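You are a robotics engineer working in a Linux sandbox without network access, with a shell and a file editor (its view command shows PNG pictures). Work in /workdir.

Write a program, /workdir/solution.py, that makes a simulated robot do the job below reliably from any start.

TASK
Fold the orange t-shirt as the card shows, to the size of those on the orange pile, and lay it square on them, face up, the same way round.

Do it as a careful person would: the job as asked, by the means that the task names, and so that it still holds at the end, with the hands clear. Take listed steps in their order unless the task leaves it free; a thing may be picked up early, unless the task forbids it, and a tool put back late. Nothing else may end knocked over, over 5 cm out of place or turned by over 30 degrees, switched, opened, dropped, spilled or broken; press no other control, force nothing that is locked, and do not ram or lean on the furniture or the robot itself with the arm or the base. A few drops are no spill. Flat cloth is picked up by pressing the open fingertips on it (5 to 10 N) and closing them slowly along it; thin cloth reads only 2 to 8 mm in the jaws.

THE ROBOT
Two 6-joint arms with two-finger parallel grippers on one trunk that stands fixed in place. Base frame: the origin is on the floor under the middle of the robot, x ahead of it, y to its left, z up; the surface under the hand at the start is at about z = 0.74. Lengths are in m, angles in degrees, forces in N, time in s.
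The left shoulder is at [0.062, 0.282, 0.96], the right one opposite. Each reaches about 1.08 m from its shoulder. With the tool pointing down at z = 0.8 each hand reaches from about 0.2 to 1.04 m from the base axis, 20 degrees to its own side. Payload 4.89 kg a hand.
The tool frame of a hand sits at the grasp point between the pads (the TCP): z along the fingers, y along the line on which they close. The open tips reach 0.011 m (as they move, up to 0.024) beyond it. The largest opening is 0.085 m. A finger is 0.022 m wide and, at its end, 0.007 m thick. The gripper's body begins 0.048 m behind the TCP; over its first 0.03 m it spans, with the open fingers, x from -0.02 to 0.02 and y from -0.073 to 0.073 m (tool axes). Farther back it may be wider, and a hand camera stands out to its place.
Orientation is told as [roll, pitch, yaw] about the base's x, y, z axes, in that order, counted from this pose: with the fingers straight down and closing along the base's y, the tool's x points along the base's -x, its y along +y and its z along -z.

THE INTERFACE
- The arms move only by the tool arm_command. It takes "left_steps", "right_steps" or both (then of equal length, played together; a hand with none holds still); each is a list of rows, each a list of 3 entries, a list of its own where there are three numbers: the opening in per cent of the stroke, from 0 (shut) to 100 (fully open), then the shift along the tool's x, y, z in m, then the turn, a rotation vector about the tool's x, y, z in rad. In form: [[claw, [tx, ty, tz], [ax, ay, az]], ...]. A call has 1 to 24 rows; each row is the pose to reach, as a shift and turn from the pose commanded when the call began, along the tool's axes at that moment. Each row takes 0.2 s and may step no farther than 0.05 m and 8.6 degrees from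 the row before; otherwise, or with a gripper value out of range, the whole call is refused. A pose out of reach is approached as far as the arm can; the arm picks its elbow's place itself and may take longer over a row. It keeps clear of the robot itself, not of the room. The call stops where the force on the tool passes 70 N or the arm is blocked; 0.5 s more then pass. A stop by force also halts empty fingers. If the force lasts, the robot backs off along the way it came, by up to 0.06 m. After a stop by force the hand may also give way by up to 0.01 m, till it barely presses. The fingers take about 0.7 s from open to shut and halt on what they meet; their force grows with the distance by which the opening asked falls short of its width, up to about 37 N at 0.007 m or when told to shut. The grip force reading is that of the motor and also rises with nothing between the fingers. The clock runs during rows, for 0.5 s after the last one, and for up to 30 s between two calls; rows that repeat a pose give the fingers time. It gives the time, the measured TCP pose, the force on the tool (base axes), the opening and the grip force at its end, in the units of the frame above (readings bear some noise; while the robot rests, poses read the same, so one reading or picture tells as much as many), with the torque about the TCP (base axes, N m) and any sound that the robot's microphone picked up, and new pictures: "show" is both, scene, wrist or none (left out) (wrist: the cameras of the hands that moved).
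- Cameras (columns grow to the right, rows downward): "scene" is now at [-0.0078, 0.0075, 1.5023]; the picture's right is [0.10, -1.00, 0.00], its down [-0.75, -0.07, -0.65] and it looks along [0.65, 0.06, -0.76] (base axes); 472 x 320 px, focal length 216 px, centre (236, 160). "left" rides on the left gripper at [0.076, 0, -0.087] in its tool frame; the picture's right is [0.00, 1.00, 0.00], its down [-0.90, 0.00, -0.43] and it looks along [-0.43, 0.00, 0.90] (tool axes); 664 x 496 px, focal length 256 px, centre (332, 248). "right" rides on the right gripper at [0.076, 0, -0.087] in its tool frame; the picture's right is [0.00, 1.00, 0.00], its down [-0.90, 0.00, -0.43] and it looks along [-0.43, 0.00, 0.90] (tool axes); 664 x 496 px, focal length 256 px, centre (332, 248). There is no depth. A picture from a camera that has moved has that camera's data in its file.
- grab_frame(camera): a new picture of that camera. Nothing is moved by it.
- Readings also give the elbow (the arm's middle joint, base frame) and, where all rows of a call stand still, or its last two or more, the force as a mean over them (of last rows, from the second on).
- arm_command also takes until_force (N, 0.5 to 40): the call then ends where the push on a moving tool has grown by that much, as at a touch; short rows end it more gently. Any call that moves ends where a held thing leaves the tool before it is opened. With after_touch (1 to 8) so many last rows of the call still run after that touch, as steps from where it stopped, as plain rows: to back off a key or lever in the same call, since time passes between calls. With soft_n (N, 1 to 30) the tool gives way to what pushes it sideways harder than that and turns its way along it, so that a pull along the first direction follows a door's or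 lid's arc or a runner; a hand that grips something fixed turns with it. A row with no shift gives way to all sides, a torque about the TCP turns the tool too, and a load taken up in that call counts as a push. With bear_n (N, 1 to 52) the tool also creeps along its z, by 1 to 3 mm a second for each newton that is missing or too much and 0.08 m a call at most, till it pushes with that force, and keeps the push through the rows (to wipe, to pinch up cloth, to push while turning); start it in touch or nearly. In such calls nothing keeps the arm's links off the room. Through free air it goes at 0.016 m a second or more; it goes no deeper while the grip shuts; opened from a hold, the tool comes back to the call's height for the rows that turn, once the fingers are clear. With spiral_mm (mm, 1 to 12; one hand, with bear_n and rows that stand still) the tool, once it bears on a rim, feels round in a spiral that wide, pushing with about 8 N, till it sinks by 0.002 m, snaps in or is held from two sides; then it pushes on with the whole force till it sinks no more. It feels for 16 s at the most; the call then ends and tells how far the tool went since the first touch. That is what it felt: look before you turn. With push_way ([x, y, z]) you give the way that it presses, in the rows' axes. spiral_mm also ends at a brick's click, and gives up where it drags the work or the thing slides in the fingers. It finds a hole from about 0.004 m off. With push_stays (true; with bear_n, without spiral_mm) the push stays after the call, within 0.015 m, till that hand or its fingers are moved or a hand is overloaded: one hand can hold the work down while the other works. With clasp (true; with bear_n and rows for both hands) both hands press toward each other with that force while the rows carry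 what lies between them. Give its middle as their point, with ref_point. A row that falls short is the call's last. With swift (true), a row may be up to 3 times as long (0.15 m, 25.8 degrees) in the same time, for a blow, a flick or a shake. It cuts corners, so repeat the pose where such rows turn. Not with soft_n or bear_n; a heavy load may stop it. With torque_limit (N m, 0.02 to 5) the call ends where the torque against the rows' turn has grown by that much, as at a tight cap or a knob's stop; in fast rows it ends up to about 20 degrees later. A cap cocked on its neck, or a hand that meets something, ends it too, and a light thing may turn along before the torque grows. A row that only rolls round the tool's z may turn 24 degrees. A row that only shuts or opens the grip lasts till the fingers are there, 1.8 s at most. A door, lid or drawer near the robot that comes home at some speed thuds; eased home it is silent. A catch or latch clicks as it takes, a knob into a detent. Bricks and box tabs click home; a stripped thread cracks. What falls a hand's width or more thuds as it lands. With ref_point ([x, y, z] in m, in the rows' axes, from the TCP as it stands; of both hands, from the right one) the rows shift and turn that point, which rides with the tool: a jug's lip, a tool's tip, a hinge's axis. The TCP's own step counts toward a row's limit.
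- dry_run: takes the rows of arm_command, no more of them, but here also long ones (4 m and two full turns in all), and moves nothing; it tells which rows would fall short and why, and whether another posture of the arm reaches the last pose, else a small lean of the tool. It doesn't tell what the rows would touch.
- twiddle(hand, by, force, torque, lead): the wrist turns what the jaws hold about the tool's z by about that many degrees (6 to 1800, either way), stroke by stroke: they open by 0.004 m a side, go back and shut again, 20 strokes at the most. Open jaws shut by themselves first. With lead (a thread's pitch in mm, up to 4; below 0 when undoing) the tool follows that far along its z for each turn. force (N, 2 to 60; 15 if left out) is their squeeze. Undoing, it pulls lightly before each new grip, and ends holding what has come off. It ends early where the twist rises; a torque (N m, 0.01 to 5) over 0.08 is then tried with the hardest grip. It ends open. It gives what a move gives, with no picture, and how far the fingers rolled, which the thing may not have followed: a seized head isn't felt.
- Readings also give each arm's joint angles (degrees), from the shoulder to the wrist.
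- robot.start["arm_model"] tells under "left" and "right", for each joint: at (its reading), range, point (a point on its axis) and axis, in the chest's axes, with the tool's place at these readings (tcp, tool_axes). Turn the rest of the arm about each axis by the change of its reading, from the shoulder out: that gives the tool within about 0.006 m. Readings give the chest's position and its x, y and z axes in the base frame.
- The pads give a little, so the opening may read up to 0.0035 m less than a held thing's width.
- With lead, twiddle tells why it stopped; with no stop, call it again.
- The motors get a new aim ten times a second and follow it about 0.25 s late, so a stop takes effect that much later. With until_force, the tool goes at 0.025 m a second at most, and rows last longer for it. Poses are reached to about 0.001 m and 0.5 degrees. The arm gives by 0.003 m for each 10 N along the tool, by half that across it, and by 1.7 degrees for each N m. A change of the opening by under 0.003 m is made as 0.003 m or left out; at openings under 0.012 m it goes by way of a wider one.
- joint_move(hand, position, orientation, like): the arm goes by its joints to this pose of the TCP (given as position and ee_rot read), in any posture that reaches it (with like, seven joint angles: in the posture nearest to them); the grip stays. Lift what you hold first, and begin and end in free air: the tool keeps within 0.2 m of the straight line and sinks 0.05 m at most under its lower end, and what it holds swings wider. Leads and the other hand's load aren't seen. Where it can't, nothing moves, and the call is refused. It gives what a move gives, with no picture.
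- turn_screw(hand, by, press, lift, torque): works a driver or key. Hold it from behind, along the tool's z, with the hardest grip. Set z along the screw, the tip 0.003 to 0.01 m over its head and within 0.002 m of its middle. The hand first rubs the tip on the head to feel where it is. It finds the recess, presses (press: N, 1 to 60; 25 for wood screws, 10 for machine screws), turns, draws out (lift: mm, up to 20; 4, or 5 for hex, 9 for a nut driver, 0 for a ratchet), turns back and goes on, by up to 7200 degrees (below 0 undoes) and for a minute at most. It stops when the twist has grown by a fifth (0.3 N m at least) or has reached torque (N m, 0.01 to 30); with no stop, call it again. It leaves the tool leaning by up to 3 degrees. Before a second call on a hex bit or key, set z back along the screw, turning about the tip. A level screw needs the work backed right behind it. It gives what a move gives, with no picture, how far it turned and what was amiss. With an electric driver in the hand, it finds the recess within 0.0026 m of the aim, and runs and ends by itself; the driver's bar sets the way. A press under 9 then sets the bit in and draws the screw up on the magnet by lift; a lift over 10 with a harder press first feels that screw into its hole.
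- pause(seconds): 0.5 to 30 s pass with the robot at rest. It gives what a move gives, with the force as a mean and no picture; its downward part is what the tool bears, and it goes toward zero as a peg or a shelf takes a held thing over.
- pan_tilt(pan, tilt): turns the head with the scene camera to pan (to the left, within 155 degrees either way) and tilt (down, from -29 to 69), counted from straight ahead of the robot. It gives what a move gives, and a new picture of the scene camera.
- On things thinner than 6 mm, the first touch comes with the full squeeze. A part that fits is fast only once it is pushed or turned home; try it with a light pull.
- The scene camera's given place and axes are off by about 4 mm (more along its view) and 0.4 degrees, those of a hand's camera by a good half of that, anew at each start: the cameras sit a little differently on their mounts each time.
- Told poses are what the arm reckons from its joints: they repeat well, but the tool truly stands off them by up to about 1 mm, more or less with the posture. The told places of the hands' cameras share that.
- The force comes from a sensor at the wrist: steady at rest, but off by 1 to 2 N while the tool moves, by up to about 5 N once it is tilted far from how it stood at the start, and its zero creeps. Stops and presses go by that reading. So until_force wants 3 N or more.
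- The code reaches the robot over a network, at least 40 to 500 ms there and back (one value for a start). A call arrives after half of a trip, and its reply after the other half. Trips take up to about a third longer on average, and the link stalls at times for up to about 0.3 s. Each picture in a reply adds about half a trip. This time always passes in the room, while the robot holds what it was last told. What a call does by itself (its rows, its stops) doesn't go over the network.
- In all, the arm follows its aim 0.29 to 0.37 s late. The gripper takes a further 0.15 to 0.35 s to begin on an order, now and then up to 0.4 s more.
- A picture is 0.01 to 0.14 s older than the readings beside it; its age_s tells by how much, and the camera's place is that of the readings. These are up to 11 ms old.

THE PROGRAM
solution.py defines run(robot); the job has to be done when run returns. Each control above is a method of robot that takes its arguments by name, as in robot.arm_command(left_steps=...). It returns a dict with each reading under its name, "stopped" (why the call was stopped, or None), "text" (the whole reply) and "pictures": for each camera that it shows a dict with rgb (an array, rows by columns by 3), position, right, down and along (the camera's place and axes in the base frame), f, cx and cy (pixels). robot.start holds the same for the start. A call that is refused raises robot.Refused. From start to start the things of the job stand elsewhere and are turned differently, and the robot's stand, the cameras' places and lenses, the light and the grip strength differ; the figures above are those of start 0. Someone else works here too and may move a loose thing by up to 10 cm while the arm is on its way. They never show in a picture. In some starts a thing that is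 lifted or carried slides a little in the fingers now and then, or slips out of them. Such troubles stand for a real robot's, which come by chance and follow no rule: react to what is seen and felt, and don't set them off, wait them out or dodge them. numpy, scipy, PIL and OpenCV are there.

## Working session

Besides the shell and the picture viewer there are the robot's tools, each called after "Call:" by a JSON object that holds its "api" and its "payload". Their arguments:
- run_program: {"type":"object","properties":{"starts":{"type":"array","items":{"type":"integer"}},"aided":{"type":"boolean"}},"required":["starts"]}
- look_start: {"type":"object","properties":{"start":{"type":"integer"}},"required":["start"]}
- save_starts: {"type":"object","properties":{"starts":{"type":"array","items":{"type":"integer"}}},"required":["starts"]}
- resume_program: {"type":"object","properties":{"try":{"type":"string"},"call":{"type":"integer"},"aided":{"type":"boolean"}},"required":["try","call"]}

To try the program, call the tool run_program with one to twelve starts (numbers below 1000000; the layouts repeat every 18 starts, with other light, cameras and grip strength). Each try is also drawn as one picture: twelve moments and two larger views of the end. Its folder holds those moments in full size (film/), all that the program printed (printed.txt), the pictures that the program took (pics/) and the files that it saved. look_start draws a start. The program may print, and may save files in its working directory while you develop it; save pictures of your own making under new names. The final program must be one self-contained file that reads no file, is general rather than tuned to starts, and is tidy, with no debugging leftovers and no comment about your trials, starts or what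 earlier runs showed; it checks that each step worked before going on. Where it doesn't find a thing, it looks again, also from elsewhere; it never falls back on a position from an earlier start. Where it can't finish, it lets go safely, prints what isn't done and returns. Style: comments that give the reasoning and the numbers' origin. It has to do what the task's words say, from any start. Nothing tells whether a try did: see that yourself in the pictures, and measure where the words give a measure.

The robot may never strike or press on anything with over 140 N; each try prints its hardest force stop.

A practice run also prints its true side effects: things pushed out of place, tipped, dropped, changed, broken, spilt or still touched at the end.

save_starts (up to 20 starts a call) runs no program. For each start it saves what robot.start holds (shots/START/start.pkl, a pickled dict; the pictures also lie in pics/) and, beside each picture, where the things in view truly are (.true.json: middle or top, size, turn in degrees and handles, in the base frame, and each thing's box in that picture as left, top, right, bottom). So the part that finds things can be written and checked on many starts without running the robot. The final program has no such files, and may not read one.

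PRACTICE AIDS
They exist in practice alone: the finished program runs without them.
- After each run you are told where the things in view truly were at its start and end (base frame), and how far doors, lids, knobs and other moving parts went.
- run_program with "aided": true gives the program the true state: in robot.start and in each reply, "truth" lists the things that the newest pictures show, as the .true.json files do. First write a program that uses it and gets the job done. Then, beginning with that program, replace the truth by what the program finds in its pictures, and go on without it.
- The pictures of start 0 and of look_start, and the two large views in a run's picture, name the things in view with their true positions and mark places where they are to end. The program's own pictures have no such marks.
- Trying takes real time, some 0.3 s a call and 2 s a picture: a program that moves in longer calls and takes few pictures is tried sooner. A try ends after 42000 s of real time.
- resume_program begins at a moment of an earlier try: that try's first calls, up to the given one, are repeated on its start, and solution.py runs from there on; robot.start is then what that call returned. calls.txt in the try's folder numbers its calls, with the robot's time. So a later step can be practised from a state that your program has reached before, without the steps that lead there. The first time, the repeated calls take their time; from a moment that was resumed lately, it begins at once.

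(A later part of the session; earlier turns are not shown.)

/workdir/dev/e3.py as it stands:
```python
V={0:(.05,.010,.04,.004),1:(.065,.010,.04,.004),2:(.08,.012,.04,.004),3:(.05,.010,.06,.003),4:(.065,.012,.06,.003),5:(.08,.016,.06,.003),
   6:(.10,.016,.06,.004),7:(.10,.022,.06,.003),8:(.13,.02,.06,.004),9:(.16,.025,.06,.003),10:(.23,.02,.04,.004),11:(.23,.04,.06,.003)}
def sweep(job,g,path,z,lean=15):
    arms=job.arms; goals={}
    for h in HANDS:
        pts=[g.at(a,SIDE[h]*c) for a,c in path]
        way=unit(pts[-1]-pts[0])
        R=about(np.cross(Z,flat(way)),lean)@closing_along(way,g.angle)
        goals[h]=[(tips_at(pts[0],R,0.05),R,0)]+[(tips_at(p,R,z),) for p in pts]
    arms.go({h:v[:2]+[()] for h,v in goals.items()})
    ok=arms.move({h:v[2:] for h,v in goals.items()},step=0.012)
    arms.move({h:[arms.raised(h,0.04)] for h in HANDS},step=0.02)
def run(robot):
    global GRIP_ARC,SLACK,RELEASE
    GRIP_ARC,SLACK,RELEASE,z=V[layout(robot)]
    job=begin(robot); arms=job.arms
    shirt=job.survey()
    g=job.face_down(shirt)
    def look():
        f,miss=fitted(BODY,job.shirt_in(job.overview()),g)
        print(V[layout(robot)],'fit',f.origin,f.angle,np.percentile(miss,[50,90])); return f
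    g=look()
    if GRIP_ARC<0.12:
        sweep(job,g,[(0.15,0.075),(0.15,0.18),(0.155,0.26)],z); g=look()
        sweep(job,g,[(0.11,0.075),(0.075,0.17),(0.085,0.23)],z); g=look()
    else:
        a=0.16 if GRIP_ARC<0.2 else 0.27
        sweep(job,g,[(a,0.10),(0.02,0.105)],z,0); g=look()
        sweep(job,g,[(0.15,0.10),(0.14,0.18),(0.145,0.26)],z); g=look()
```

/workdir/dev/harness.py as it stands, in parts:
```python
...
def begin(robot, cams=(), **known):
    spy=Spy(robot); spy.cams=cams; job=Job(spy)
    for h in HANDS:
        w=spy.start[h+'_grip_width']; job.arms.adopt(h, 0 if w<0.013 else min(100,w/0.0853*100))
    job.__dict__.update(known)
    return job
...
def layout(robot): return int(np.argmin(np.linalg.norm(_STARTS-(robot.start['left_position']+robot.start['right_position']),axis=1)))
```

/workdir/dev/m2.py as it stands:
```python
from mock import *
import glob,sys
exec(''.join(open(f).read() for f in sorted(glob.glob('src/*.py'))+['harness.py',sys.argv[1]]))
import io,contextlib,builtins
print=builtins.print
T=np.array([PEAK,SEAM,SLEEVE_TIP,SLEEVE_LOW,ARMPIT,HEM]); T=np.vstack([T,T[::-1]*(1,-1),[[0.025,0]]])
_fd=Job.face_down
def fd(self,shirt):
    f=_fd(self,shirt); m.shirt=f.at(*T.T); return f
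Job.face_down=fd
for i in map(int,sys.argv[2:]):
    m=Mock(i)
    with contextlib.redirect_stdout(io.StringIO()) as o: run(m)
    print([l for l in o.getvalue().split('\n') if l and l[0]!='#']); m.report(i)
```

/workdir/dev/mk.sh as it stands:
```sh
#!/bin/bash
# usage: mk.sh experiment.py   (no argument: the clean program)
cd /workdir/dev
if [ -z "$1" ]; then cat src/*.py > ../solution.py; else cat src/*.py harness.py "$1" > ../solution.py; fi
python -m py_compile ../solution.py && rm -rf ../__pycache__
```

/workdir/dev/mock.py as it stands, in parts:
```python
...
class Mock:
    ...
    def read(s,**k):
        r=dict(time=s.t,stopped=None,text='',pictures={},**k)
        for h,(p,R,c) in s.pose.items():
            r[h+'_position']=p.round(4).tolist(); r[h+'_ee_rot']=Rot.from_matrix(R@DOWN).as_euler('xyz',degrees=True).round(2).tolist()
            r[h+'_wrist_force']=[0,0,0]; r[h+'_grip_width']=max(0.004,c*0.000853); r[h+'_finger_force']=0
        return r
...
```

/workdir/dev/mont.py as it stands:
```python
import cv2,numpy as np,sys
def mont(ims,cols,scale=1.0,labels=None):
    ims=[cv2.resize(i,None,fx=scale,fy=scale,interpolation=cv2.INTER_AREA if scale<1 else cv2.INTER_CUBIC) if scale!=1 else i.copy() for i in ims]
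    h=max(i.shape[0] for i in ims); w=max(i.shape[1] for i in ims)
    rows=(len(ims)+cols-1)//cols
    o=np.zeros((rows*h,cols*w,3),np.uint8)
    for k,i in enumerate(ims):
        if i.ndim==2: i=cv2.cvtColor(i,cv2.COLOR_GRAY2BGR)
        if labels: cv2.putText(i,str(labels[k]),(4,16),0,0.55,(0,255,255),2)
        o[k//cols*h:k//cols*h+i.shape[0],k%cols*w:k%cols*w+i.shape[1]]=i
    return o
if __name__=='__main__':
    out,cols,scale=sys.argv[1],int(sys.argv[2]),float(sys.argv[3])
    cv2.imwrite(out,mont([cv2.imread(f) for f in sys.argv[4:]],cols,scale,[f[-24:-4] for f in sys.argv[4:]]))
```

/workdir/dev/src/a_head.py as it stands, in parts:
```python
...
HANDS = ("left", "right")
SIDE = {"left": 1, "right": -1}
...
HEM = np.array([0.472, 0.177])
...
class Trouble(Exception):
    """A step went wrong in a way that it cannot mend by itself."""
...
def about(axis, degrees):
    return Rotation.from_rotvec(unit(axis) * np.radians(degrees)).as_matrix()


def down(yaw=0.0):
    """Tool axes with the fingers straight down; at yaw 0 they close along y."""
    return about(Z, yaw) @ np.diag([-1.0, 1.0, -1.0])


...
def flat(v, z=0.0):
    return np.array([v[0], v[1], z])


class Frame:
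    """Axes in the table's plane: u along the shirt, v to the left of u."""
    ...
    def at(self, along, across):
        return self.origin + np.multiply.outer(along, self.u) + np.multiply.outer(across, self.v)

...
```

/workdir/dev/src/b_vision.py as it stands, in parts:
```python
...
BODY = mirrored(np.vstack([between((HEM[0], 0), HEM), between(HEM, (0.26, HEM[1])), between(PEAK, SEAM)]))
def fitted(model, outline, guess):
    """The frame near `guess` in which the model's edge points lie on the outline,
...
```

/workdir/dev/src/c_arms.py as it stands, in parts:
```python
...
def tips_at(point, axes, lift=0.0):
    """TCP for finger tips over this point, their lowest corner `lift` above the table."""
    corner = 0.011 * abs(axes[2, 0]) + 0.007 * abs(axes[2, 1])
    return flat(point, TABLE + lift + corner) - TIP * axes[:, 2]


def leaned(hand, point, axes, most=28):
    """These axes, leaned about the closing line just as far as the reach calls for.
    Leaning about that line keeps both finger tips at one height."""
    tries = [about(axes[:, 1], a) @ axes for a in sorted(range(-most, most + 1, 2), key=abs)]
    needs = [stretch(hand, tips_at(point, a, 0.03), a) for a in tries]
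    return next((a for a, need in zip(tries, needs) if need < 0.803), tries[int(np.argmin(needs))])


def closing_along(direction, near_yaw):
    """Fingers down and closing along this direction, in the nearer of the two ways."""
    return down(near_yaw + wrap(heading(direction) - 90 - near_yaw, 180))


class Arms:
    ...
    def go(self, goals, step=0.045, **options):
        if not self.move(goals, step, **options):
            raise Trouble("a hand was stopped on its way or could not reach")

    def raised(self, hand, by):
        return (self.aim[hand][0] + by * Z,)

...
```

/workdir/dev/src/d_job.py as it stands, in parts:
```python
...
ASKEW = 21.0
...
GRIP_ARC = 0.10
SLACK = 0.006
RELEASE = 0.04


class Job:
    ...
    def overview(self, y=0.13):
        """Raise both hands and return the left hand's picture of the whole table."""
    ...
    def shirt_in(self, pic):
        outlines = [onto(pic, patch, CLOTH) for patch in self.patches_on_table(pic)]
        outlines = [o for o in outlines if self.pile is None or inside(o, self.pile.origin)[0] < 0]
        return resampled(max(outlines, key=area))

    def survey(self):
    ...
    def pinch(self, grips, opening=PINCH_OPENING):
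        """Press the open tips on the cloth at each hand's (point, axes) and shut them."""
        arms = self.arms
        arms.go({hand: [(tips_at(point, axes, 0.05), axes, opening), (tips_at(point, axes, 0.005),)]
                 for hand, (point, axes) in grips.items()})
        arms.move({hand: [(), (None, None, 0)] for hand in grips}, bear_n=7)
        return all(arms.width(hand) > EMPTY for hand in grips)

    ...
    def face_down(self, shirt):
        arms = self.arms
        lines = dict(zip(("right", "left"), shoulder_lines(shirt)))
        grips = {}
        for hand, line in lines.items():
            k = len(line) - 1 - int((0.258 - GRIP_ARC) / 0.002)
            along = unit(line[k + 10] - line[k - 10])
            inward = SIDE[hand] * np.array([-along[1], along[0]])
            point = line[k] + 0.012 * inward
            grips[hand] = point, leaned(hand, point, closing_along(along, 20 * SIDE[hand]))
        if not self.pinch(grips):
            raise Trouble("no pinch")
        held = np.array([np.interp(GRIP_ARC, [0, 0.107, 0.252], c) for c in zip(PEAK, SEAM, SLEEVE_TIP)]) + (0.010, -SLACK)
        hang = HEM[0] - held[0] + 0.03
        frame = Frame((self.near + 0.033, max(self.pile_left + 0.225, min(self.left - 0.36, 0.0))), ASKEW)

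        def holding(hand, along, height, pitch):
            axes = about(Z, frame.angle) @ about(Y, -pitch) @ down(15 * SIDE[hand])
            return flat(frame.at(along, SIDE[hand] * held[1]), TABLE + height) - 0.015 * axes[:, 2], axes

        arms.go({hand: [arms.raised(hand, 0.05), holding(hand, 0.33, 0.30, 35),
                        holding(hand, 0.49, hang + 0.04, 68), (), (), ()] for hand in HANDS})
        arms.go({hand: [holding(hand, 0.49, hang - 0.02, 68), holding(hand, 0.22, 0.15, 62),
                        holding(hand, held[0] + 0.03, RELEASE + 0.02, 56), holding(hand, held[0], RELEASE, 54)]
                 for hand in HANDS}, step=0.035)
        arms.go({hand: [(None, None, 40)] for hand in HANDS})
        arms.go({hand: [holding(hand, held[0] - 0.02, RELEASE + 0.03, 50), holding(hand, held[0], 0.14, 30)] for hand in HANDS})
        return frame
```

```bash
cd /workdir/dev; python - <<'E'
s=open('src/d_job.py').read()
s=s.replace("RELEASE = 0.04\n","RELEASE = 0.04\nTOE = 15\n")
s=s.replace("leaned(hand, point, closing_along(along, 20 * SIDE[hand]))","leaned(hand, point, about(Z, (TOE - 15) * SIDE[hand]) @ closing_along(along, 20 * SIDE[hand]))")
s=s.replace("down(15 * SIDE[hand])","down(TOE * SIDE[hand])")
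open('src/d_job.py','w').write(s)
s=open('e3.py').read()
s=s.replace("closing_along(way,g.angle)","closing_along(way,g.angle-45*SIDE[h])").replace("SLACK,RELEASE\n","SLACK,RELEASE,TOE\n").replace("    job=begin","    TOE=min(15,(GRIP_ARC-0.07)*1000)\n    job=begin")
open('e3.py','w').write(s)
E
python m2.py e3.py 0 1 2 3 4 5 6 7 8 9 10 11 2>&1 | cut -c1-260 | grep -v '^\['; ./mk.sh e3.py
```

```text
0 -gap 0.002 jaw-jaw call 4 row 11 | D right 0.807 call 6 row 16
1 -gap -0.026 jaw-jaw call 6 row 1
2 -gap -0.033 cam-cam call 4 row 9 | -table -0.025 right cam call 7 row 20
3 -gap 0.002 jaw-jaw call 6 row 1
4 -gap -0.025 jaw-jaw call 4 row 9
5 -gap -0.031 cam-cam call 6 row 1
6 -gap -0.05 cam-cam call 4 row 10
7 -gap -0.05 cam-cam call 4 row 9
8 
9 
10 -table -0.024 right cam call 7 row 17
11 
```

```bash
cd /workdir/dev; sed -i 's/0:(.05,.010,.04,.004),1:(.065,.010,.04,.004)/0:(.07,.010,.04,.004),1:(.07,.006,.05,.003)/; s/3:(.05,.010,.06,.003),4:(.065,.012,.06,.003)/3:(.07,.010,.07,.003),4:(.08,.012,.08,.004)/; s/(GRIP_ARC-0.07)\*1000/(GRIP_ARC-0.07)*500/' e3.py; python m2.py e3.py 0 1 2 3 4 5 2>&1 | cut -c1-260 | grep -v '^\['; ./mk.sh e3.py
```

```text
0 -gap -0.034 jaw-jaw call 4 row 11 | -table -0.025 right cam call 7 row 20 | D right 0.801 call 6 row 13
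1 -gap -0.034 jaw-jaw call 4 row 10
2 -gap -0.045 cam-cam call 6 row 1 | -table -0.024 right cam call 7 row 20
3 -gap -0.034 jaw-jaw call 6 row 1
4 -gap -0.047 cam-cam call 4 row 9
5 -gap -0.042 cam-cam call 4 row 9
```

Call:
{"api": "run_program", "payload": {"starts": [0,1,2,3,4,5,6,7,8,9,10,11], "aided": true}}

```text
start 0: the program crashed; ended at 44 s after 17 calls; force stops 0; side effects: none; picture: runs/016_start0/film.png
truly, at the start (base frame, m): orange t-shirt middle [0.636, 0.08, 0.751], its own corners (two of the hem, then the upper outer ends) [[0.534, 0.212, 0.742], [0.478, -0.074, 0.742], [0.702, -0.138, 0.741], [0.622, 0.257, 0.741]], the middle of its top edge [0.808, 0.122, 0.742], 54% lying open; folded orange t-shirt middle [0.584, -0.321, 0.771], turned -86.0 degrees; folded orange t-shirt middle [0.597, -0.325, 0.75], turned -88.0 degrees; folding card middle [0.87, -0.339, 0.842], turned -100.0 degrees; lantern stem middle [0.53, 0.616, 0.808], turned -90.0 degrees; teal lantern rib middle [0.732, 0.598, 0.81], turned -180.0 degrees
truly, at the end (base frame, m): orange t-shirt middle [0.683, -0.04, 0.747], its own corners (two of the hem, then the upper outer ends) [[0.768, 0.234, 0.742], [0.96, -0.004, 0.742], [0.748, -0.152, 0.769], [0.472, 0.088, 0.75]], the middle of its top edge [0.596, -0.148, 0.757], 73% lying open; folded orange t-shirt middle [0.584, -0.321, 0.771], turned -86.0 degrees; folded orange t-shirt middle [0.597, -0.325, 0.75], turned -88.0 degrees; folding card middle [0.87, -0.339, 0.842], turned -100.0 degrees
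Traceback (most recent call last):
  File "solution.py", line 484, in run
    sweep(job,g,[(0.11,0.075),(0.075,0.17),(0.085,0.23)],z); g=look()
    ~~~~~^^^^^^^^^^^^^^^^^^^^^^^^^^^^^^^^^^^^^^^^^^^^^^^^^^
  File "solution.py", line 468, in sweep
    arms.go({h:v[:2]+[()] for h,v in goals.items()})
    ~~~~~~~^^^^^^^^^^^^^^^^^^^^^^^^^^^^^^^^^^^^^^^^^
  File "solution.py", line 318, in go
    raise Trouble("a hand was stopped on its way or could not reach")
<run_path>.Trouble: a hand was stopped on its way or could not reach

start 1: the program ran to its end; ended at 55 s after 21 calls; force stops 0; side effects: none; picture: runs/016_start1/film.png
truly, at the start (base frame, m): orange t-shirt middle [0.668, -0.044, 0.751], its own corners (two of the hem, then the upper outer ends) [[0.551, 0.075, 0.742], [0.529, -0.215, 0.742], [0.758, -0.253, 0.741], [0.632, 0.13, 0.741]], the middle of its top edge [0.834, 0.018, 0.742], 54% lying open; folded orange t-shirt middle [0.623, -0.496, 0.771], turned -97.0 degrees; folded orange t-shirt middle [0.632, -0.51, 0.75], turned -99.0 degrees; folding card middle [0.879, -0.483, 0.842], turned -89.0 degrees; teal lantern rib middle [0.732, 0.448, 0.81], turned -180.0 degrees; lantern stem middle [0.53, 0.466, 0.808], turned -90.0 degrees; teal lantern rib middle [0.732, 0.486, 0.81], turned -180.0 degrees
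truly, at the end (base frame, m): orange t-shirt middle [0.574, 0.196, 0.757], its own corners (two of the hem, then the upper outer ends) [[0.8, 0.202, 0.747], [0.626, -0.061, 0.772], [0.504, 0.312, 0.778], [0.551, 0.399, 0.749]], the middle of its top edge [0.542, 0.273, 0.775], 43% lying open; folded orange t-shirt middle [0.623, -0.496, 0.771], turned -97.0 degrees; folded orange t-shirt middle [0.632, -0.51, 0.75], turned -99.0 degrees; folding card middle [0.879, -0.483, 0.842], turned -89.0 degrees

start 2: the program crashed; ended at 51 s after 20 calls; force stops 1, the hardest at 70 N; side effects: none; picture: runs/016_start2/film.png
truly, at the start (base frame, m): orange t-shirt middle [0.621, -0.095, 0.751], its own corners (two of the hem, then the upper outer ends) [[0.519, 0.038, 0.742], [0.462, -0.248, 0.742], [0.685, -0.314, 0.741], [0.607, 0.082, 0.741]], the middle of its top edge [0.793, -0.054, 0.742], 54% lying open; folded orange t-shirt middle [0.6, -0.489, 0.771], turned -88.0 degrees; folded orange t-shirt middle [0.61, -0.495, 0.75], turned -91.0 degrees; folding card middle [0.851, -0.498, 0.842], turned -87.0 degrees; lantern stem middle [0.53, 0.466, 0.808], turned -90.0 degrees; teal lantern rib middle [0.732, 0.448, 0.81], turned -180.0 degrees; teal lantern rib middle [0.732, 0.486, 0.81], turned -180.0 degrees; teal lantern rib middle [0.732, 0.524, 0.81], turned -180.0 degrees; stem holder middle [0.53, 0.524, 0.748], turned -90.0 degrees; teal lantern rib middle [0.732, 0.562, 0.81], turned -180.0 degrees
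truly, at the end (base frame, m): orange t-shirt middle [0.72, -0.206, 0.755], its own corners (two of the hem, then the upper outer ends) [[0.554, -0.047, 0.746], [0.749, 0.028, 0.742], [0.798, -0.347, 0.746], [0.81, -0.271, 0.779]], the middle of its top edge [0.839, -0.306, 0.772], 41% lying open; folded orange t-shirt middle [0.6, -0.489, 0.771], turned -88.0 degrees; folded orange t-shirt middle [0.61, -0.495, 0.75], turned -91.0 degrees; folding card middle [0.851, -0.498, 0.842], turned -87.0 degrees; lantern stem middle [0.53, 0.466, 0.808], turned -90.0 degrees; stem holder middle [0.53, 0.524, 0.748], turned -90.0 degrees; teal lantern rib middle [0.732, 0.448, 0.81], turned -180.0 degrees; teal lantern rib middle [0.732, 0.486, 0.81], turned -180.0 degrees
Traceback (most recent call last):
  File "solution.py", line 484, in run
    sweep(job,g,[(0.11,0.075),(0.075,0.17),(0.085,0.23)],z); g=look()
                                                               ~~~~^^
  File "solution.py", line 479, in look
    f,miss=fitted(BODY,job.shirt_in(job.overview()),g)
                                    ~~~~~~~~~~~~^^
  File "solution.py", line 350, in overview
    arms.go({hand: [arms.raised(hand, max(0.0, 0.84 - arms.aim[hand][0][2])), goal, goal]
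    ~~~~~~~^^^^^^^^^^^^^^^^^^^^^^^^^^^^^^^^^^^^^^^^^^^^^^^^^^^^^^^^^^^^^^^^^^^^^^^^^^^^^^
  File "solution.py", line 318, in go
    raise Trouble("a hand was stopped on its way or could not reach")
<run_path>.Trouble: a hand was stopped on its way or could not reach

start 3: the program ran to its end; ended at 49 s after 21 calls; force stops 0; side effects: none; picture: runs/016_start3/film.png
truly, at the start (base frame, m): orange t-shirt middle [0.698, 0.018, 0.751], its own corners (two of the hem, then the upper outer ends) [[0.65, 0.178, 0.742], [0.495, -0.069, 0.742], [0.68, -0.209, 0.741], [0.748, 0.188, 0.741]], the middle of its top edge [0.874, -0.005, 0.742], 54% lying open; folded orange t-shirt middle [0.584, -0.383, 0.771], turned -92.0 degrees; folded orange t-shirt middle [0.593, -0.393, 0.75], turned -94.0 degrees; lantern stem middle [0.53, 0.516, 0.808], turned -90.0 degrees; teal lantern rib middle [0.732, 0.498, 0.81], turned -180.0 degrees; teal lantern rib middle [0.732, 0.536, 0.81], turned -180.0 degrees; folding card middle [0.852, -0.467, 0.842], turned -88.0 degrees; teal lantern rib middle [0.732, 0.574, 0.81], turned -180.0 degrees; stem holder middle [0.53, 0.574, 0.748], turned -90.0 degrees
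truly, at the end (base frame, m): orange t-shirt middle [0.606, 0.128, 0.742], its own corners (two of the hem, then the upper outer ends) [[0.812, 0.347, 0.742], [0.887, 0.019, 0.742], [0.563, -0.162, 0.742], [0.418, 0.356, 0.744]], the middle of its top edge [0.409, 0.074, 0.724], 95% lying open; folded orange t-shirt middle [0.584, -0.383, 0.771], turned -92.0 degrees; folded orange t-shirt middle [0.593, -0.393, 0.75], turned -94.0 degrees; folding card middle [0.852, -0.467, 0.842], turned -88.0 degrees

start 4: the program ran to its end; ended at 52 s after 21 calls; force stops 0; side effects: none; picture: runs/016_start4/film.png
truly, at the start (base frame, m): orange t-shirt middle [0.691, -0.023, 0.751], its own corners (two of the hem, then the upper outer ends) [[0.613, 0.125, 0.742], [0.509, -0.147, 0.742], [0.718, -0.249, 0.741], [0.707, 0.154, 0.741]], the middle of its top edge [0.868, -0.011, 0.742], 54% lying open; teal lantern rib middle [0.732, 0.498, 0.81], turned -180.0 degrees; teal lantern rib middle [0.732, 0.536, 0.81], turned -180.0 degrees; folded orange t-shirt middle [0.623, -0.459, 0.771], turned -78.0 degrees; teal lantern rib middle [0.732, 0.574, 0.81], turned -180.0 degrees; folded orange t-shirt middle [0.637, -0.458, 0.75], turned -81.0 degrees; folding card middle [0.895, -0.405, 0.842], turned -91.0 degrees; teal lantern rib middle [0.732, 0.612, 0.81], turned -180.0 degrees; lantern stem middle [0.53, 0.516, 0.808], turned -90.0 degrees; rib rack middle [0.735, 0.574, 0.75], turned -90.0 degrees; teal lantern rib middle [0.732, 0.65, 0.81], turned -180.0 degrees; stem holder middle [0.53, 0.574, 0.748], turned -90.0 degrees
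truly, at the end (base frame, m): orange t-shirt middle [0.627, 0.107, 0.743], its own corners (two of the hem, then the upper outer ends) [[0.814, 0.32, 0.742], [0.91, -0.013, 0.745], [0.561, -0.182, 0.743], [0.479, 0.338, 0.756]], the middle of its top edge [0.42, 0.068, 0.738], 97% lying open; folded orange t-shirt middle [0.623, -0.459, 0.771], turned -78.0 degrees; folded orange t-shirt middle [0.637, -0.458, 0.75], turned -81.0 degrees; folding card middle [0.895, -0.405, 0.842], turned -91.0 degrees

start 5: the program ran to its end; ended at 56 s after 21 calls; force stops 0; side effects: none; picture: runs/016_start5/film.png
truly, at the start (base frame, m): orange t-shirt middle [0.666, 0.007, 0.751], its own corners (two of the hem, then the upper outer ends) [[0.588, 0.155, 0.742], [0.483, -0.116, 0.742], [0.691, -0.219, 0.741], [0.682, 0.184, 0.741]], the middle of its top edge [0.842, 0.018, 0.742], 54% lying open; teal lantern rib middle [0.732, 0.498, 0.81], turned -180.0 degrees; teal lantern rib middle [0.732, 0.536, 0.81], turned -180.0 degrees; folded orange t-shirt middle [0.589, -0.372, 0.771], turned -91.0 degrees; folded orange t-shirt middle [0.598, -0.381, 0.75], turned -94.0 degrees; teal lantern rib middle [0.732, 0.574, 0.81], turned -180.0 degrees; lantern stem middle [0.53, 0.516, 0.808], turned -90.0 degrees; teal lantern rib middle [0.732, 0.612, 0.81], turned -180.0 degrees; rib rack middle [0.735, 0.574, 0.75], turned -90.0 degrees; teal lantern rib middle [0.732, 0.65, 0.81], turned -180.0 degrees; stem holder middle [0.53, 0.574, 0.748], turned -90.0 degrees; folding card middle [0.856, -0.459, 0.842], turned -86.0 degrees
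truly, at the end (base frame, m): orange t-shirt middle [0.556, 0.215, 0.736], its own corners (two of the hem, then the upper outer ends) [[0.797, 0.376, 0.745], [0.808, 0.044, 0.743], [0.428, -0.052, 0.741], [0.443, 0.38, 0.767]], the middle of its top edge [0.415, 0.22, 0.649], 82% lying open; folded orange t-shirt middle [0.589, -0.372, 0.771], turned -91.0 degrees; folded orange t-shirt middle [0.598, -0.381, 0.75], turned -94.0 degrees; folding card middle [0.856, -0.459, 0.842], turned -86.0 degrees

start 6: the program ran to its end; ended at 54 s after 21 calls; force stops 0; side effects: none; picture: runs/016_start6/film.png
truly, at the start (base frame, m): orange t-shirt middle [0.657, 0.009, 0.751], its own corners (two of the hem, then the upper outer ends) [[0.533, 0.12, 0.742], [0.53, -0.171, 0.742], [0.761, -0.194, 0.741], [0.611, 0.18, 0.741]], the middle of its top edge [0.819, 0.081, 0.742], 54% lying open; folded orange t-shirt middle [0.587, -0.451, 0.771], turned -93.0 degrees; folded orange t-shirt middle [0.596, -0.462, 0.75], turned -96.0 degrees; lantern stem middle [0.53, 0.516, 0.808], turned -90.0 degrees; folding card middle [0.848, -0.395, 0.842], turned -89.0 degrees; teal lantern rib middle [0.732, 0.498, 0.81], turned -180.0 degrees; teal lantern rib middle [0.732, 0.536, 0.81], turned -180.0 degrees; stem holder middle [0.53, 0.574, 0.748], turned -90.0 degrees
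truly, at the end (base frame, m): orange t-shirt middle [0.687, -0.156, 0.747], its own corners (two of the hem, then the upper outer ends) [[0.691, 0.139, 0.742], [0.959, -0.085, 0.742], [0.768, -0.281, 0.741], [0.435, -0.084, 0.746]], the middle of its top edge [0.648, -0.259, 0.746], 72% lying open; folded orange t-shirt middle [0.592, -0.456, 0.771], turned -102.0 degrees; folding card middle [0.848, -0.395, 0.842], turned -89.0 degrees; folded orange t-shirt middle [0.6, -0.471, 0.75], turned -102.0 degrees

start 7: the program ran to its end; ended at 54 s after 21 calls; force stops 0; side effects: none; picture: runs/016_start7/film.png
truly, at the start (base frame, m): orange t-shirt middle [0.634, -0.062, 0.751], its own corners (two of the hem, then the upper outer ends) [[0.531, 0.069, 0.742], [0.478, -0.218, 0.742], [0.702, -0.28, 0.741], [0.618, 0.115, 0.741]], the middle of its top edge [0.806, -0.018, 0.742], 54% lying open; folded orange t-shirt middle [0.628, -0.55, 0.771], turned -90.0 degrees; folded orange t-shirt middle [0.637, -0.558, 0.75], turned -93.0 degrees; lantern stem middle [0.53, 0.416, 0.808], turned -90.0 degrees; teal lantern rib middle [0.732, 0.398, 0.81], turned -180.0 degrees
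truly, at the end (base frame, m): orange t-shirt middle [0.52, 0.203, 0.72], its own corners (two of the hem, then the upper outer ends) [[0.793, 0.286, 0.742], [0.671, -0.048, 0.75], [0.42, 0.017, 0.594], [0.518, 0.377, 0.761]], the middle of its top edge [0.419, 0.297, 0.616], 67% lying open; folded orange t-shirt middle [0.628, -0.55, 0.771], turned -90.0 degrees; folding card middle [0.875, -0.481, 0.842], turned -89.0 degrees; folded orange t-shirt middle [0.637, -0.558, 0.75], turned -93.0 degrees

start 8: the program ran to its end; ended at 50 s after 21 calls; force stops 0; side effects: none; picture: runs/016_start8/film.png
truly, at the start (base frame, m): orange t-shirt middle [0.682, 0.01, 0.751], its own corners (two of the hem, then the upper outer ends) [[0.602, 0.157, 0.742], [0.502, -0.117, 0.742], [0.712, -0.215, 0.741], [0.696, 0.187, 0.741]], the middle of its top edge [0.859, 0.025, 0.742], 54% lying open; folded orange t-shirt middle [0.589, -0.38, 0.771], turned -92.0 degrees; folding card middle [0.847, -0.446, 0.842], turned -90.0 degrees; folded orange t-shirt middle [0.598, -0.389, 0.75], turned -94.0 degrees; lantern stem middle [0.53, 0.516, 0.808], turned -90.0 degrees; teal lantern rib middle [0.732, 0.498, 0.81], turned -180.0 degrees
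truly, at the end (base frame, m): orange t-shirt middle [0.634, 0.065, 0.743], its own corners (two of the hem, then the upper outer ends) [[0.822, 0.31, 0.742], [0.929, -0.028, 0.744], [0.594, -0.224, 0.744], [0.45, 0.284, 0.741]], the middle of its top edge [0.428, 0.003, 0.742], 100% lying open; folded orange t-shirt middle [0.589, -0.38, 0.771], turned -92.0 degrees; folding card middle [0.847, -0.446, 0.842], turned -90.0 degrees; folded orange t-shirt middle [0.598, -0.389, 0.75], turned -94.0 degrees

start 9: the program ran to its end; ended at 53 s after 21 calls; force stops 0; side effects: camp pile was pushed out of place; picture: runs/016_start9/film.png
truly, at the start (base frame, m): orange t-shirt middle [0.682, 0.113, 0.751], its own corners (two of the hem, then the upper outer ends) [[0.553, 0.219, 0.742], [0.563, -0.072, 0.742], [0.795, -0.085, 0.741], [0.628, 0.282, 0.741]], the middle of its top edge [0.84, 0.193, 0.742], 54% lying open; teal lantern rib middle [0.732, 0.598, 0.81], turned -180.0 degrees; folded orange t-shirt middle [0.596, -0.308, 0.771], turned -91.0 degrees; lantern stem middle [0.53, 0.616, 0.808], turned -90.0 degrees; teal lantern rib middle [0.732, 0.636, 0.81], turned -180.0 degrees; folded orange t-shirt middle [0.605, -0.318, 0.75], turned -94.0 degrees; folding card middle [0.863, -0.253, 0.842], turned -86.0 degrees; teal lantern rib middle [0.732, 0.674, 0.81], turned -180.0 degrees; teal lantern rib middle [0.732, 0.712, 0.81], turned -180.0 degrees; rib rack middle [0.735, 0.674, 0.75], turned -90.0 degrees; stem holder middle [0.53, 0.674, 0.748], turned -90.0 degrees; teal lantern rib middle [0.732, 0.75, 0.81], turned -180.0 degrees
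truly, at the end (base frame, m): orange t-shirt middle [0.538, -0.093, 0.729], its own corners (two of the hem, then the upper outer ends) [[0.577, 0.188, 0.751], [0.823, -0.05, 0.742], [0.586, -0.259, 0.749], [0.426, -0.032, 0.557]], the middle of its top edge [0.482, -0.145, 0.746], 66% lying open; folded orange t-shirt middle [0.626, -0.356, 0.771], turned -86.0 degrees; folded orange t-shirt middle [0.634, -0.358, 0.75], turned -90.0 degrees; folding card middle [0.863, -0.253, 0.842], turned -86.0 degrees

start 10: the program crashed; ended at 49 s after 17 calls; force stops 0; side effects: camp tee on the floor; picture: runs/016_start10/film.png
truly, at the start (base frame, m): orange t-shirt middle [0.637, -0.089, 0.751], its own corners (two of the hem, then the upper outer ends) [[0.542, 0.049, 0.742], [0.47, -0.234, 0.742], [0.69, -0.31, 0.741], [0.632, 0.089, 0.741]], the middle of its top edge [0.811, -0.056, 0.742], 54% lying open; folded orange t-shirt middle [0.579, -0.465, 0.771], turned -90.0 degrees; folded orange t-shirt middle [0.589, -0.473, 0.75], turned -93.0 degrees; lantern stem middle [0.53, 0.466, 0.808], turned -90.0 degrees; teal lantern rib middle [0.732, 0.448, 0.81], turned -180.0 degrees; teal lantern rib middle [0.732, 0.486, 0.81], turned -180.0 degrees; folding card middle [0.875, -0.462, 0.842], turned -89.0 degrees
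truly, at the end (base frame, m): orange t-shirt middle [0.415, 0.013, 0.016], its own corners (two of the hem, then the upper outer ends) [[0.316, 0.099, 0.006], [0.259, -0.109, 0.004], [0.486, -0.21, 0.003], [0.49, 0.251, 0.003]], the middle of its top edge [0.434, 0.017, 0.002], 37% lying open; folded orange t-shirt middle [0.579, -0.465, 0.771], turned -90.0 degrees; folding card middle [0.875, -0.462, 0.842], turned -89.0 degrees; folded orange t-shirt middle [0.589, -0.473, 0.75], turned -93.0 degrees
Traceback (most recent call last):
  File "solution.py", line 488, in run
    sweep(job,g,[(0.15,0.10),(0.14,0.18),(0.145,0.26)],z); g=look()
    ~~~~~^^^^^^^^^^^^^^^^^^^^^^^^^^^^^^^^^^^^^^^^^^^^^^^^
  File "solution.py", line 468, in sweep
    arms.go({h:v[:2]+[()] for h,v in goals.items()})
    ~~~~~~~^^^^^^^^^^^^^^^^^^^^^^^^^^^^^^^^^^^^^^^^^
  File "solution.py", line 318, in go
    raise Trouble("a hand was stopped on its way or could not reach")
<run_path>.Trouble: a hand was stopped on its way or could not reach

start 11: the program crashed; ended at 45 s after 17 calls; force stops 0; side effects: camp tee on the floor; picture: runs/016_start11/film.png
truly, at the start (base frame, m): orange t-shirt middle [0.686, 0.032, 0.751], its own corners (two of the hem, then the upper outer ends) [[0.609, 0.18, 0.742], [0.503, -0.091, 0.742], [0.711, -0.194, 0.741], [0.703, 0.209, 0.741]], the middle of its top edge [0.862, 0.043, 0.742], 54% lying open; folded orange t-shirt middle [0.628, -0.371, 0.771], turned -87.0 degrees; folded orange t-shirt middle [0.639, -0.377, 0.75], turned -89.0 degrees; folding card middle [0.887, -0.436, 0.842], turned -89.0 degrees; teal lantern rib middle [0.732, 0.498, 0.81], turned -180.0 degrees; lantern stem middle [0.53,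 0.516, 0.808], turned -90.0 degrees; teal lantern rib middle [0.732, 0.536, 0.81], turned -180.0 degrees
truly, at the end (base frame, m): orange t-shirt middle [0.413, 0.035, 0.018], its own corners (two of the hem, then the upper outer ends) [[0.364, 0.097, 0.029], [0.302, -0.096, 0.009], [0.47, -0.187, 0.001], [0.484, 0.274, 0.013]], the middle of its top edge [0.409, 0.044, 0.002], 32% lying open; folded orange t-shirt middle [0.628, -0.371, 0.771], turned -87.0 degrees; folded orange t-shirt middle [0.639, -0.377, 0.75], turned -89.0 degrees; folding card middle [0.887, -0.436, 0.842], turned -89.0 degrees
Traceback (most recent call last):
  File "solution.py", line 488, in run
    sweep(job,g,[(0.15,0.10),(0.14,0.18),(0.145,0.26)],z); g=look()
    ~~~~~^^^^^^^^^^^^^^^^^^^^^^^^^^^^^^^^^^^^^^^^^^^^^^^^
  File "solution.py", line 468, in sweep
    arms.go({h:v[:2]+[()] for h,v in goals.items()})
    ~~~~~~~^^^^^^^^^^^^^^^^^^^^^^^^^^^^^^^^^^^^^^^^^
  File "solution.py", line 318, in go
    raise Trouble("a hand was stopped on its way or could not reach")
<run_path>.Trouble: a hand was stopped on its way or could not reach
```

```bash
cd /workdir/dev; python sh2.py '016*' o1: 6 0.45; for s in 2 7; do cut -c1-220 ../runs/016_start$s/log.txt | grep -v truth | tail -14; done
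```

```text
32
#8 t21.5 real 307 n1  | l [0.4552, 0.1107, 0.7879] [-6.6, -53.5, 29.3] F[1.3, -0.4, 0.4] w0.0345 g0 | r [0.5388, -0.1073, 0.7894] [6.6, -53.3, 12.5] F[2.0, -0.1, 0.2] w0.0345 g0
#9 t23.3 real 332 n4  | l [0.4592, 0.113, 0.8921] [-3.0, -29.8, 27.0] F[1.1, -0.3, -1.0] w0.0345 g0 | r [0.5432, -0.105, 0.8932] [2.7, -29.4, 15.2] F[1.0, -0.2, 0.4] w0.0345 g0
#10 t26.4 real 337 n11  | l [0.6608, 0.1321, 1.2078] [0.1, -2.8, 0.1] F[0.0, 0.2, -0.4] w0.0853 g0 | r [0.6611, -0.3992, 1.1003] [-0.2, 0.3, -0.2] F[0.0, -0.6, 0.1] w0.0853 g0
(0.08, 0.012, 0.04, 0.004) fit [ 0.455  -0.0178] 22.36224864018503 [0.0031 0.0144]
#12 t30.8 real 349 n14  | l [0.5623, 0.1149, 0.7677] [-15.1, 0.1, 21.1] F[0.0, 0.3, -0.5] w0.0000 g23 | r [0.6246, -0.0364, 0.7682] [14.8, 0.6, 23.7] F[-0.4, -0.2, 0.4] w0.0000 g23
#13 t35.0 real 410 n16  | l [0.4964, 0.2875, 0.7675] [-15.2, 0.1, 21.1] F[0.5, -0.4, -0.6] w0.0000 g24 | r [0.6995, -0.2054, 0.7686] [14.8, 0.5, 23.7] F[0.1, 0.7, 0.2] w0.0000 g23
#14 t36.4 real 428 n2  | l [0.4963, 0.287, 0.8078] [-15.1, 0.1, 21.1] F[0.4, -0.2, -0.1] w0.0000 g24 | r [0.6994, -0.2049, 0.8086] [14.7, 0.5, 23.7] F[-0.5, 0.0, 0.0] w0.0000 g23
#15 t39.8 real 436 n12  | l [0.66, 0.1317, 1.2079] [0.0, -3.1, 0.0] F[-0.1, 0.3, -0.4] w0.0853 g0 | r [0.6609, -0.399, 1.1006] [-0.1, 0.3, -0.1] F[-0.3, -0.5, 0.0] w0.0853 g0
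(0.08, 0.012, 0.04, 0.004) fit [ 0.4892 -0.0957] 31.894987647379065 [0.0022 0.0191]
#17 t44.0 real 446 n13  | l [0.538, 0.0307, 0.768] [-15.1, 0.1, 41.3] F[0.5, -0.1, -0.1] w0.0000 g23 | r [0.6243, -0.1071, 0.7683] [14.7, 0.5, 22.8] F[0.1, 0.3, 0.7] w0.0000 g24
#18 t47.9 real 497 n15  | l [0.4399, 0.1425, 0.7703] [-16.9, 0.3, 41.6] F[15.6, -26.0, 0.6] w0.0000 g24 | r [0.6795, -0.2431, 0.7679] [16.4, 0.9, 22.5] F[-15.9, 24.2, 1.8] w0.0000 g23
#19 t49.3 real 513 n2  | l [0.4402, 0.1428, 0.8099] [-16.9, 0.3, 41.7] F[14.8, -24.3, -1.1] w0.0000 g23 | r [0.6797, -0.243, 0.8062] [16.4, 0.9, 22.4] F[-15.3, 23.5, 0.0] w0.0000 g24
#20 t50.7 real 528 n12  | l [0.4528, 0.1408, 0.8455] [-18.0, -0.8, 41.2] F[1.6, -0.7, -0.9] w0.0168 g0 | r [0.6814, -0.2476, 0.8344] [16.0, 1.3, 21.8] F[1.0, -1.3, -1.5] w0.0168 g0
      >> stopped in row 3 (left hand): the force on the tool passed its limit at 70 N (the readings are from after the stop); the commanded pose is now the measured one ['stopped in row 3 (left hand): the force on the to
#8 t23.3 real 518 n1  | l [0.4584, 0.0729, 0.8086] [-19.0, -51.3, 45.2] F[-0.1, -2.5, -0.3] w0.0340 g0 | r [0.5473, -0.1595, 0.8087] [19.6, -51.3, -3.7] F[3.1, -0.8, -0.9] w0.0340 g0
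#9 t24.9 real 523 n4  | l [0.4629, 0.0746, 0.8927] [-8.2, -28.6, 38.0] F[0.2, -1.5, -1.1] w0.0340 g0 | r [0.5523, -0.1584, 0.8936] [8.5, -28.8, 3.7] F[1.6, -0.7, -1.1] w0.0340 g0
#10 t28.0 real 527 n11  | l [0.6613, 0.1292, 1.2079] [0.0, -2.8, 0.1] F[0.3, 0.1, -1.2] w0.0848 g0 | r [0.6608, -0.4012, 1.099] [0.1, 0.2, -0.3] F[0.8, 0.1, -0.1] w0.0853 g0
(0.1, 0.022, 0.06, 0.003) fit [ 0.4469 -0.0693] 21.060639897837905 [0.0018 0.0304]
#12 t32.0 real 536 n13  | l [0.5573, 0.0601, 0.7669] [-14.7, 0.0, 19.7] F[0.0, 0.7, 0.0] w0.0000 g30 | r [0.6152, -0.0912, 0.7677] [15.1, 0.3, 22.4] F[0.3, -0.3, -0.8] w0.0000 g33
#13 t36.0 real 564 n16  | l [0.4946, 0.2344, 0.7679] [-14.8, 0.1, 19.7] F[0.8, -0.3, -0.6] w0.0000 g30 | r [0.6867, -0.2625, 0.7677] [15.2, 0.3, 22.4] F[0.3, -0.3, -1.3] w0.0000 g32
#14 t37.3 real 572 n2  | l [0.4955, 0.2342, 0.8079] [-14.7, 0.0, 19.8] F[0.3, 1.0, -1.1] w0.0000 g30 | r [0.6867, -0.2624, 0.8076] [15.1, 0.2, 22.4] F[0.6, -0.2, -1.1] w0.0000 g33
#15 t40.6 real 580 n12  | l [0.6619, 0.1293, 1.2081] [0.2, -2.5, 0.3] F[0.1, 0.3, -0.8] w0.0853 g0 | r [0.6605, -0.4006, 1.0994] [0.0, 0.2, -0.2] F[0.5, 0.1, -0.4] w0.0853 g0
(0.1, 0.022, 0.06, 0.003) fit [0.3517 0.1172] 1.8620121484665255 [0.0016 0.0493]
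#17 t45.1 real 587 n16  | l [0.457, 0.2009, 0.7676] [-14.9, 0.4, 11.0] F[0.4, 1.4, 0.3] w0.0000 g31 | r [0.4626, 0.0393, 0.7687] [14.9, 0.0, -7.4] F[0.7, -0.3, -0.7] w0.0000 g33
#18 t49.0 real 611 n15  | l [0.4259, 0.3553, 0.7685] [-15.0, 0.4, 10.9] F[0.2, 0.2, 0.0] w0.0000 g31 | r [0.4422, -0.1163, 0.7685] [14.9, 0.1, -7.4] F[0.2, 0.4, -1.4] w0.0000 g33
#19 t50.2 real 618 n2  | l [0.4268, 0.3549, 0.8086] [-14.9, 0.4, 11.0] F[0.7, 0.9, -0.7] w0.0000 g31 | r [0.4433, -0.1165, 0.8087] [14.9, 0.0, -7.4] F[0.8, -0.5, -1.8] w0.0000 g33
#20 t53.7 real 625 n13  | l [0.6614, 0.1294, 1.2072] [0.2, -2.7, 0.1] F[0.3, 0.3, -1.1] w0.0853 g0 | r [0.6608, -0.4005, 1.0989] [0.2, 0.3, -0.2] F[0.6, 0.1, -0.4] w0.0853 g0
(0.1, 0.022, 0.06, 0.003) fit [0.2961 0.2875] -21.304330517860492 [0.0016 0.1392]
```

View /workdir/dev/out/a.png

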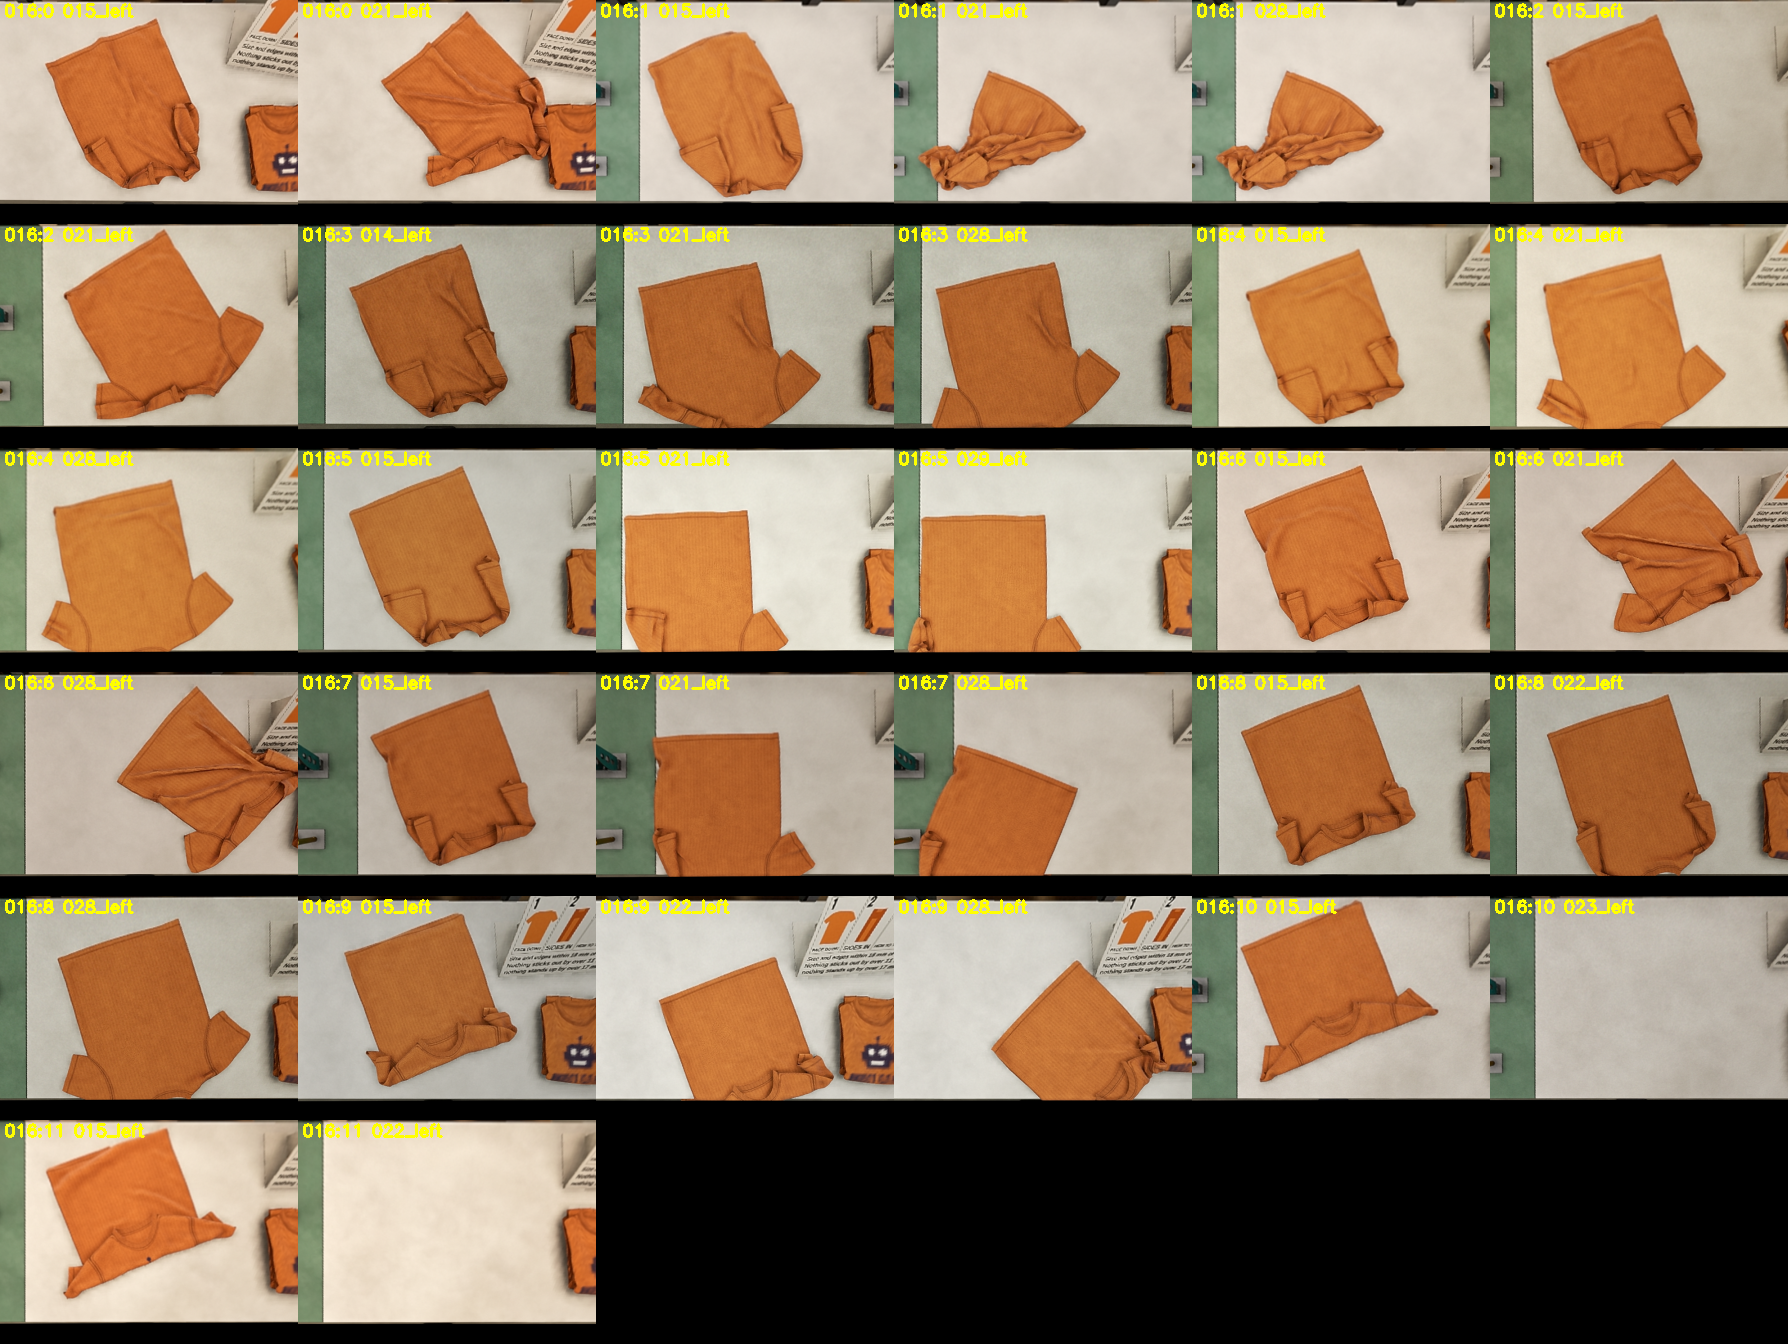

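```bash
cd /workdir/dev; python - <<'E'
s=open('src/d_job.py').read()
s=s.replace("""        frame = Frame((self.near + 0.033, max(self.pile_left + 0.225, min(self.left - 0.36, 0.0))), ASKEW)
""","""        frame = Frame((self.near + 0.04 - held[0], max(self.pile_left + 0.31, min(self.left - 0.30, 0.03))), 0)
""")
s=s.replace("SLACK = 0.006","SLACK = 0.02").replace("RELEASE = 0.04","RELEASE = 0.05")
s=s.replace("holding(hand, 0.33, 0.30, 35),","holding(hand, 0.36, 0.27, 35),").replace("holding(hand, 0.22, 0.15, 62)","holding(hand, held[0] + 0.14, 0.15, 62)").replace("0.49, hang","0.52, hang")
s+='''
    def spread(self, now, across=0.15, start=-0.03, top=0.50, pitch=30, step=0.03, slack=0.012):
        arms = self.arms
        frame = Frame((self.near + 0.033, max(self.pile_left + 0.225, min(self.left - 0.36, 0.0))), ASKEW)
        held = HEM[0] - 0.012
        grips = {}
        for hand in HANDS:
            point = now.at(held, SIDE[hand] * across)
            grips[hand] = point, leaned(hand, point, down(now.angle))
        if not self.pinch(grips):
            raise Trouble("no pinch")

        def holding(hand, along, height, pitch=None):
            point = frame.at(along, SIDE[hand] * (across - slack))
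            axes = down(frame.angle)
            axes = leaned(hand, point, axes) if pitch is None else about(flat(frame.v), -pitch) @ axes
            return tips_at(point, axes, height), axes

        arms.go({hand: [arms.raised(hand, 0.05), holding(hand, 0.18, 0.30, pitch),
                        holding(hand, start, top, pitch), (), (), (), ()] for hand in HANDS})
        arms.go({hand: [holding(hand, start + 0.08, top - 0.07, pitch), holding(hand, 0.30, 0.14, pitch),
                        holding(hand, held - 0.05, 0.035), holding(hand, held, 0.012)] for hand in HANDS}, step=step)
        arms.go({hand: [(None, None, 40)] for hand in HANDS})
        arms.go({hand: [arms.raised(hand, 0.05)] for hand in HANDS}, step=0.025)
        return frame
'''
open('src/d_job.py','w').write(s)
E
cat > e4.py <<'E'
V={0:(.13,{}),1:(.16,{}),2:(.23,{}),3:(.13,dict(across=0.12)),4:(.16,dict(across=0.12)),5:(.23,dict(across=0.12)),
   6:(.16,dict(start=-0.09,top=0.48,pitch=20)),7:(.23,dict(start=-0.09,top=0.48,pitch=20)),8:(.16,dict(step=0.045)),9:(.23,dict(top=0.44)),10:(.16,dict(across=0.16,slack=0.008)),11:(.19,dict(across=0.14,slack=0.02))}
def run(robot):
    global GRIP_ARC
    GRIP_ARC,kw=V[layout(robot)]
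    job=begin(robot); arms=job.arms
    shirt=job.survey()
    g=job.face_down(shirt)
    def look():
        f,miss=fitted(BODY,job.shirt_in(job.overview()),g)
        print(V[layout(robot)],'aim',g.origin,g.angle,'fit',f.origin,f.angle,np.percentile(miss,[50,90])); return f
    g=look()
    g=job.spread(g,**kw); look()
E
python m2.py e4.py 0 1 2 3 4 5 6 7 8 9 10 11 2>&1 | cut -c1-260 | grep -v '^\['; ./mk.sh e4.py
```

```text
0 D right 0.801 call 19 row 0 | joint left -6.102 q3 call 9 row 0
1 D right 0.802 call 19 row 0
2 D right 0.802 call 19 row 0 | joint left -5.112 q3 call 9 row 0
3 D right 0.805 call 19 row 0
4 D right 0.805 call 19 row 0
5 D right 0.805 call 19 row 0 | joint left -3.67 q3 call 9 row 0
6 D right 0.801 call 19 row 0
7 D right 0.806 call 19 row 0 | joint right -7.698 q3 call 9 row 0
8 D right 0.801 call 18 row 0
9 D right 0.805 call 18 row 0 | joint left 4.639 q4 call 8 row 0
10 D right 0.801 call 19 row 0
11 D right 0.803 call 19 row 0 | joint left -6.376 q3 call 9 row 0
```

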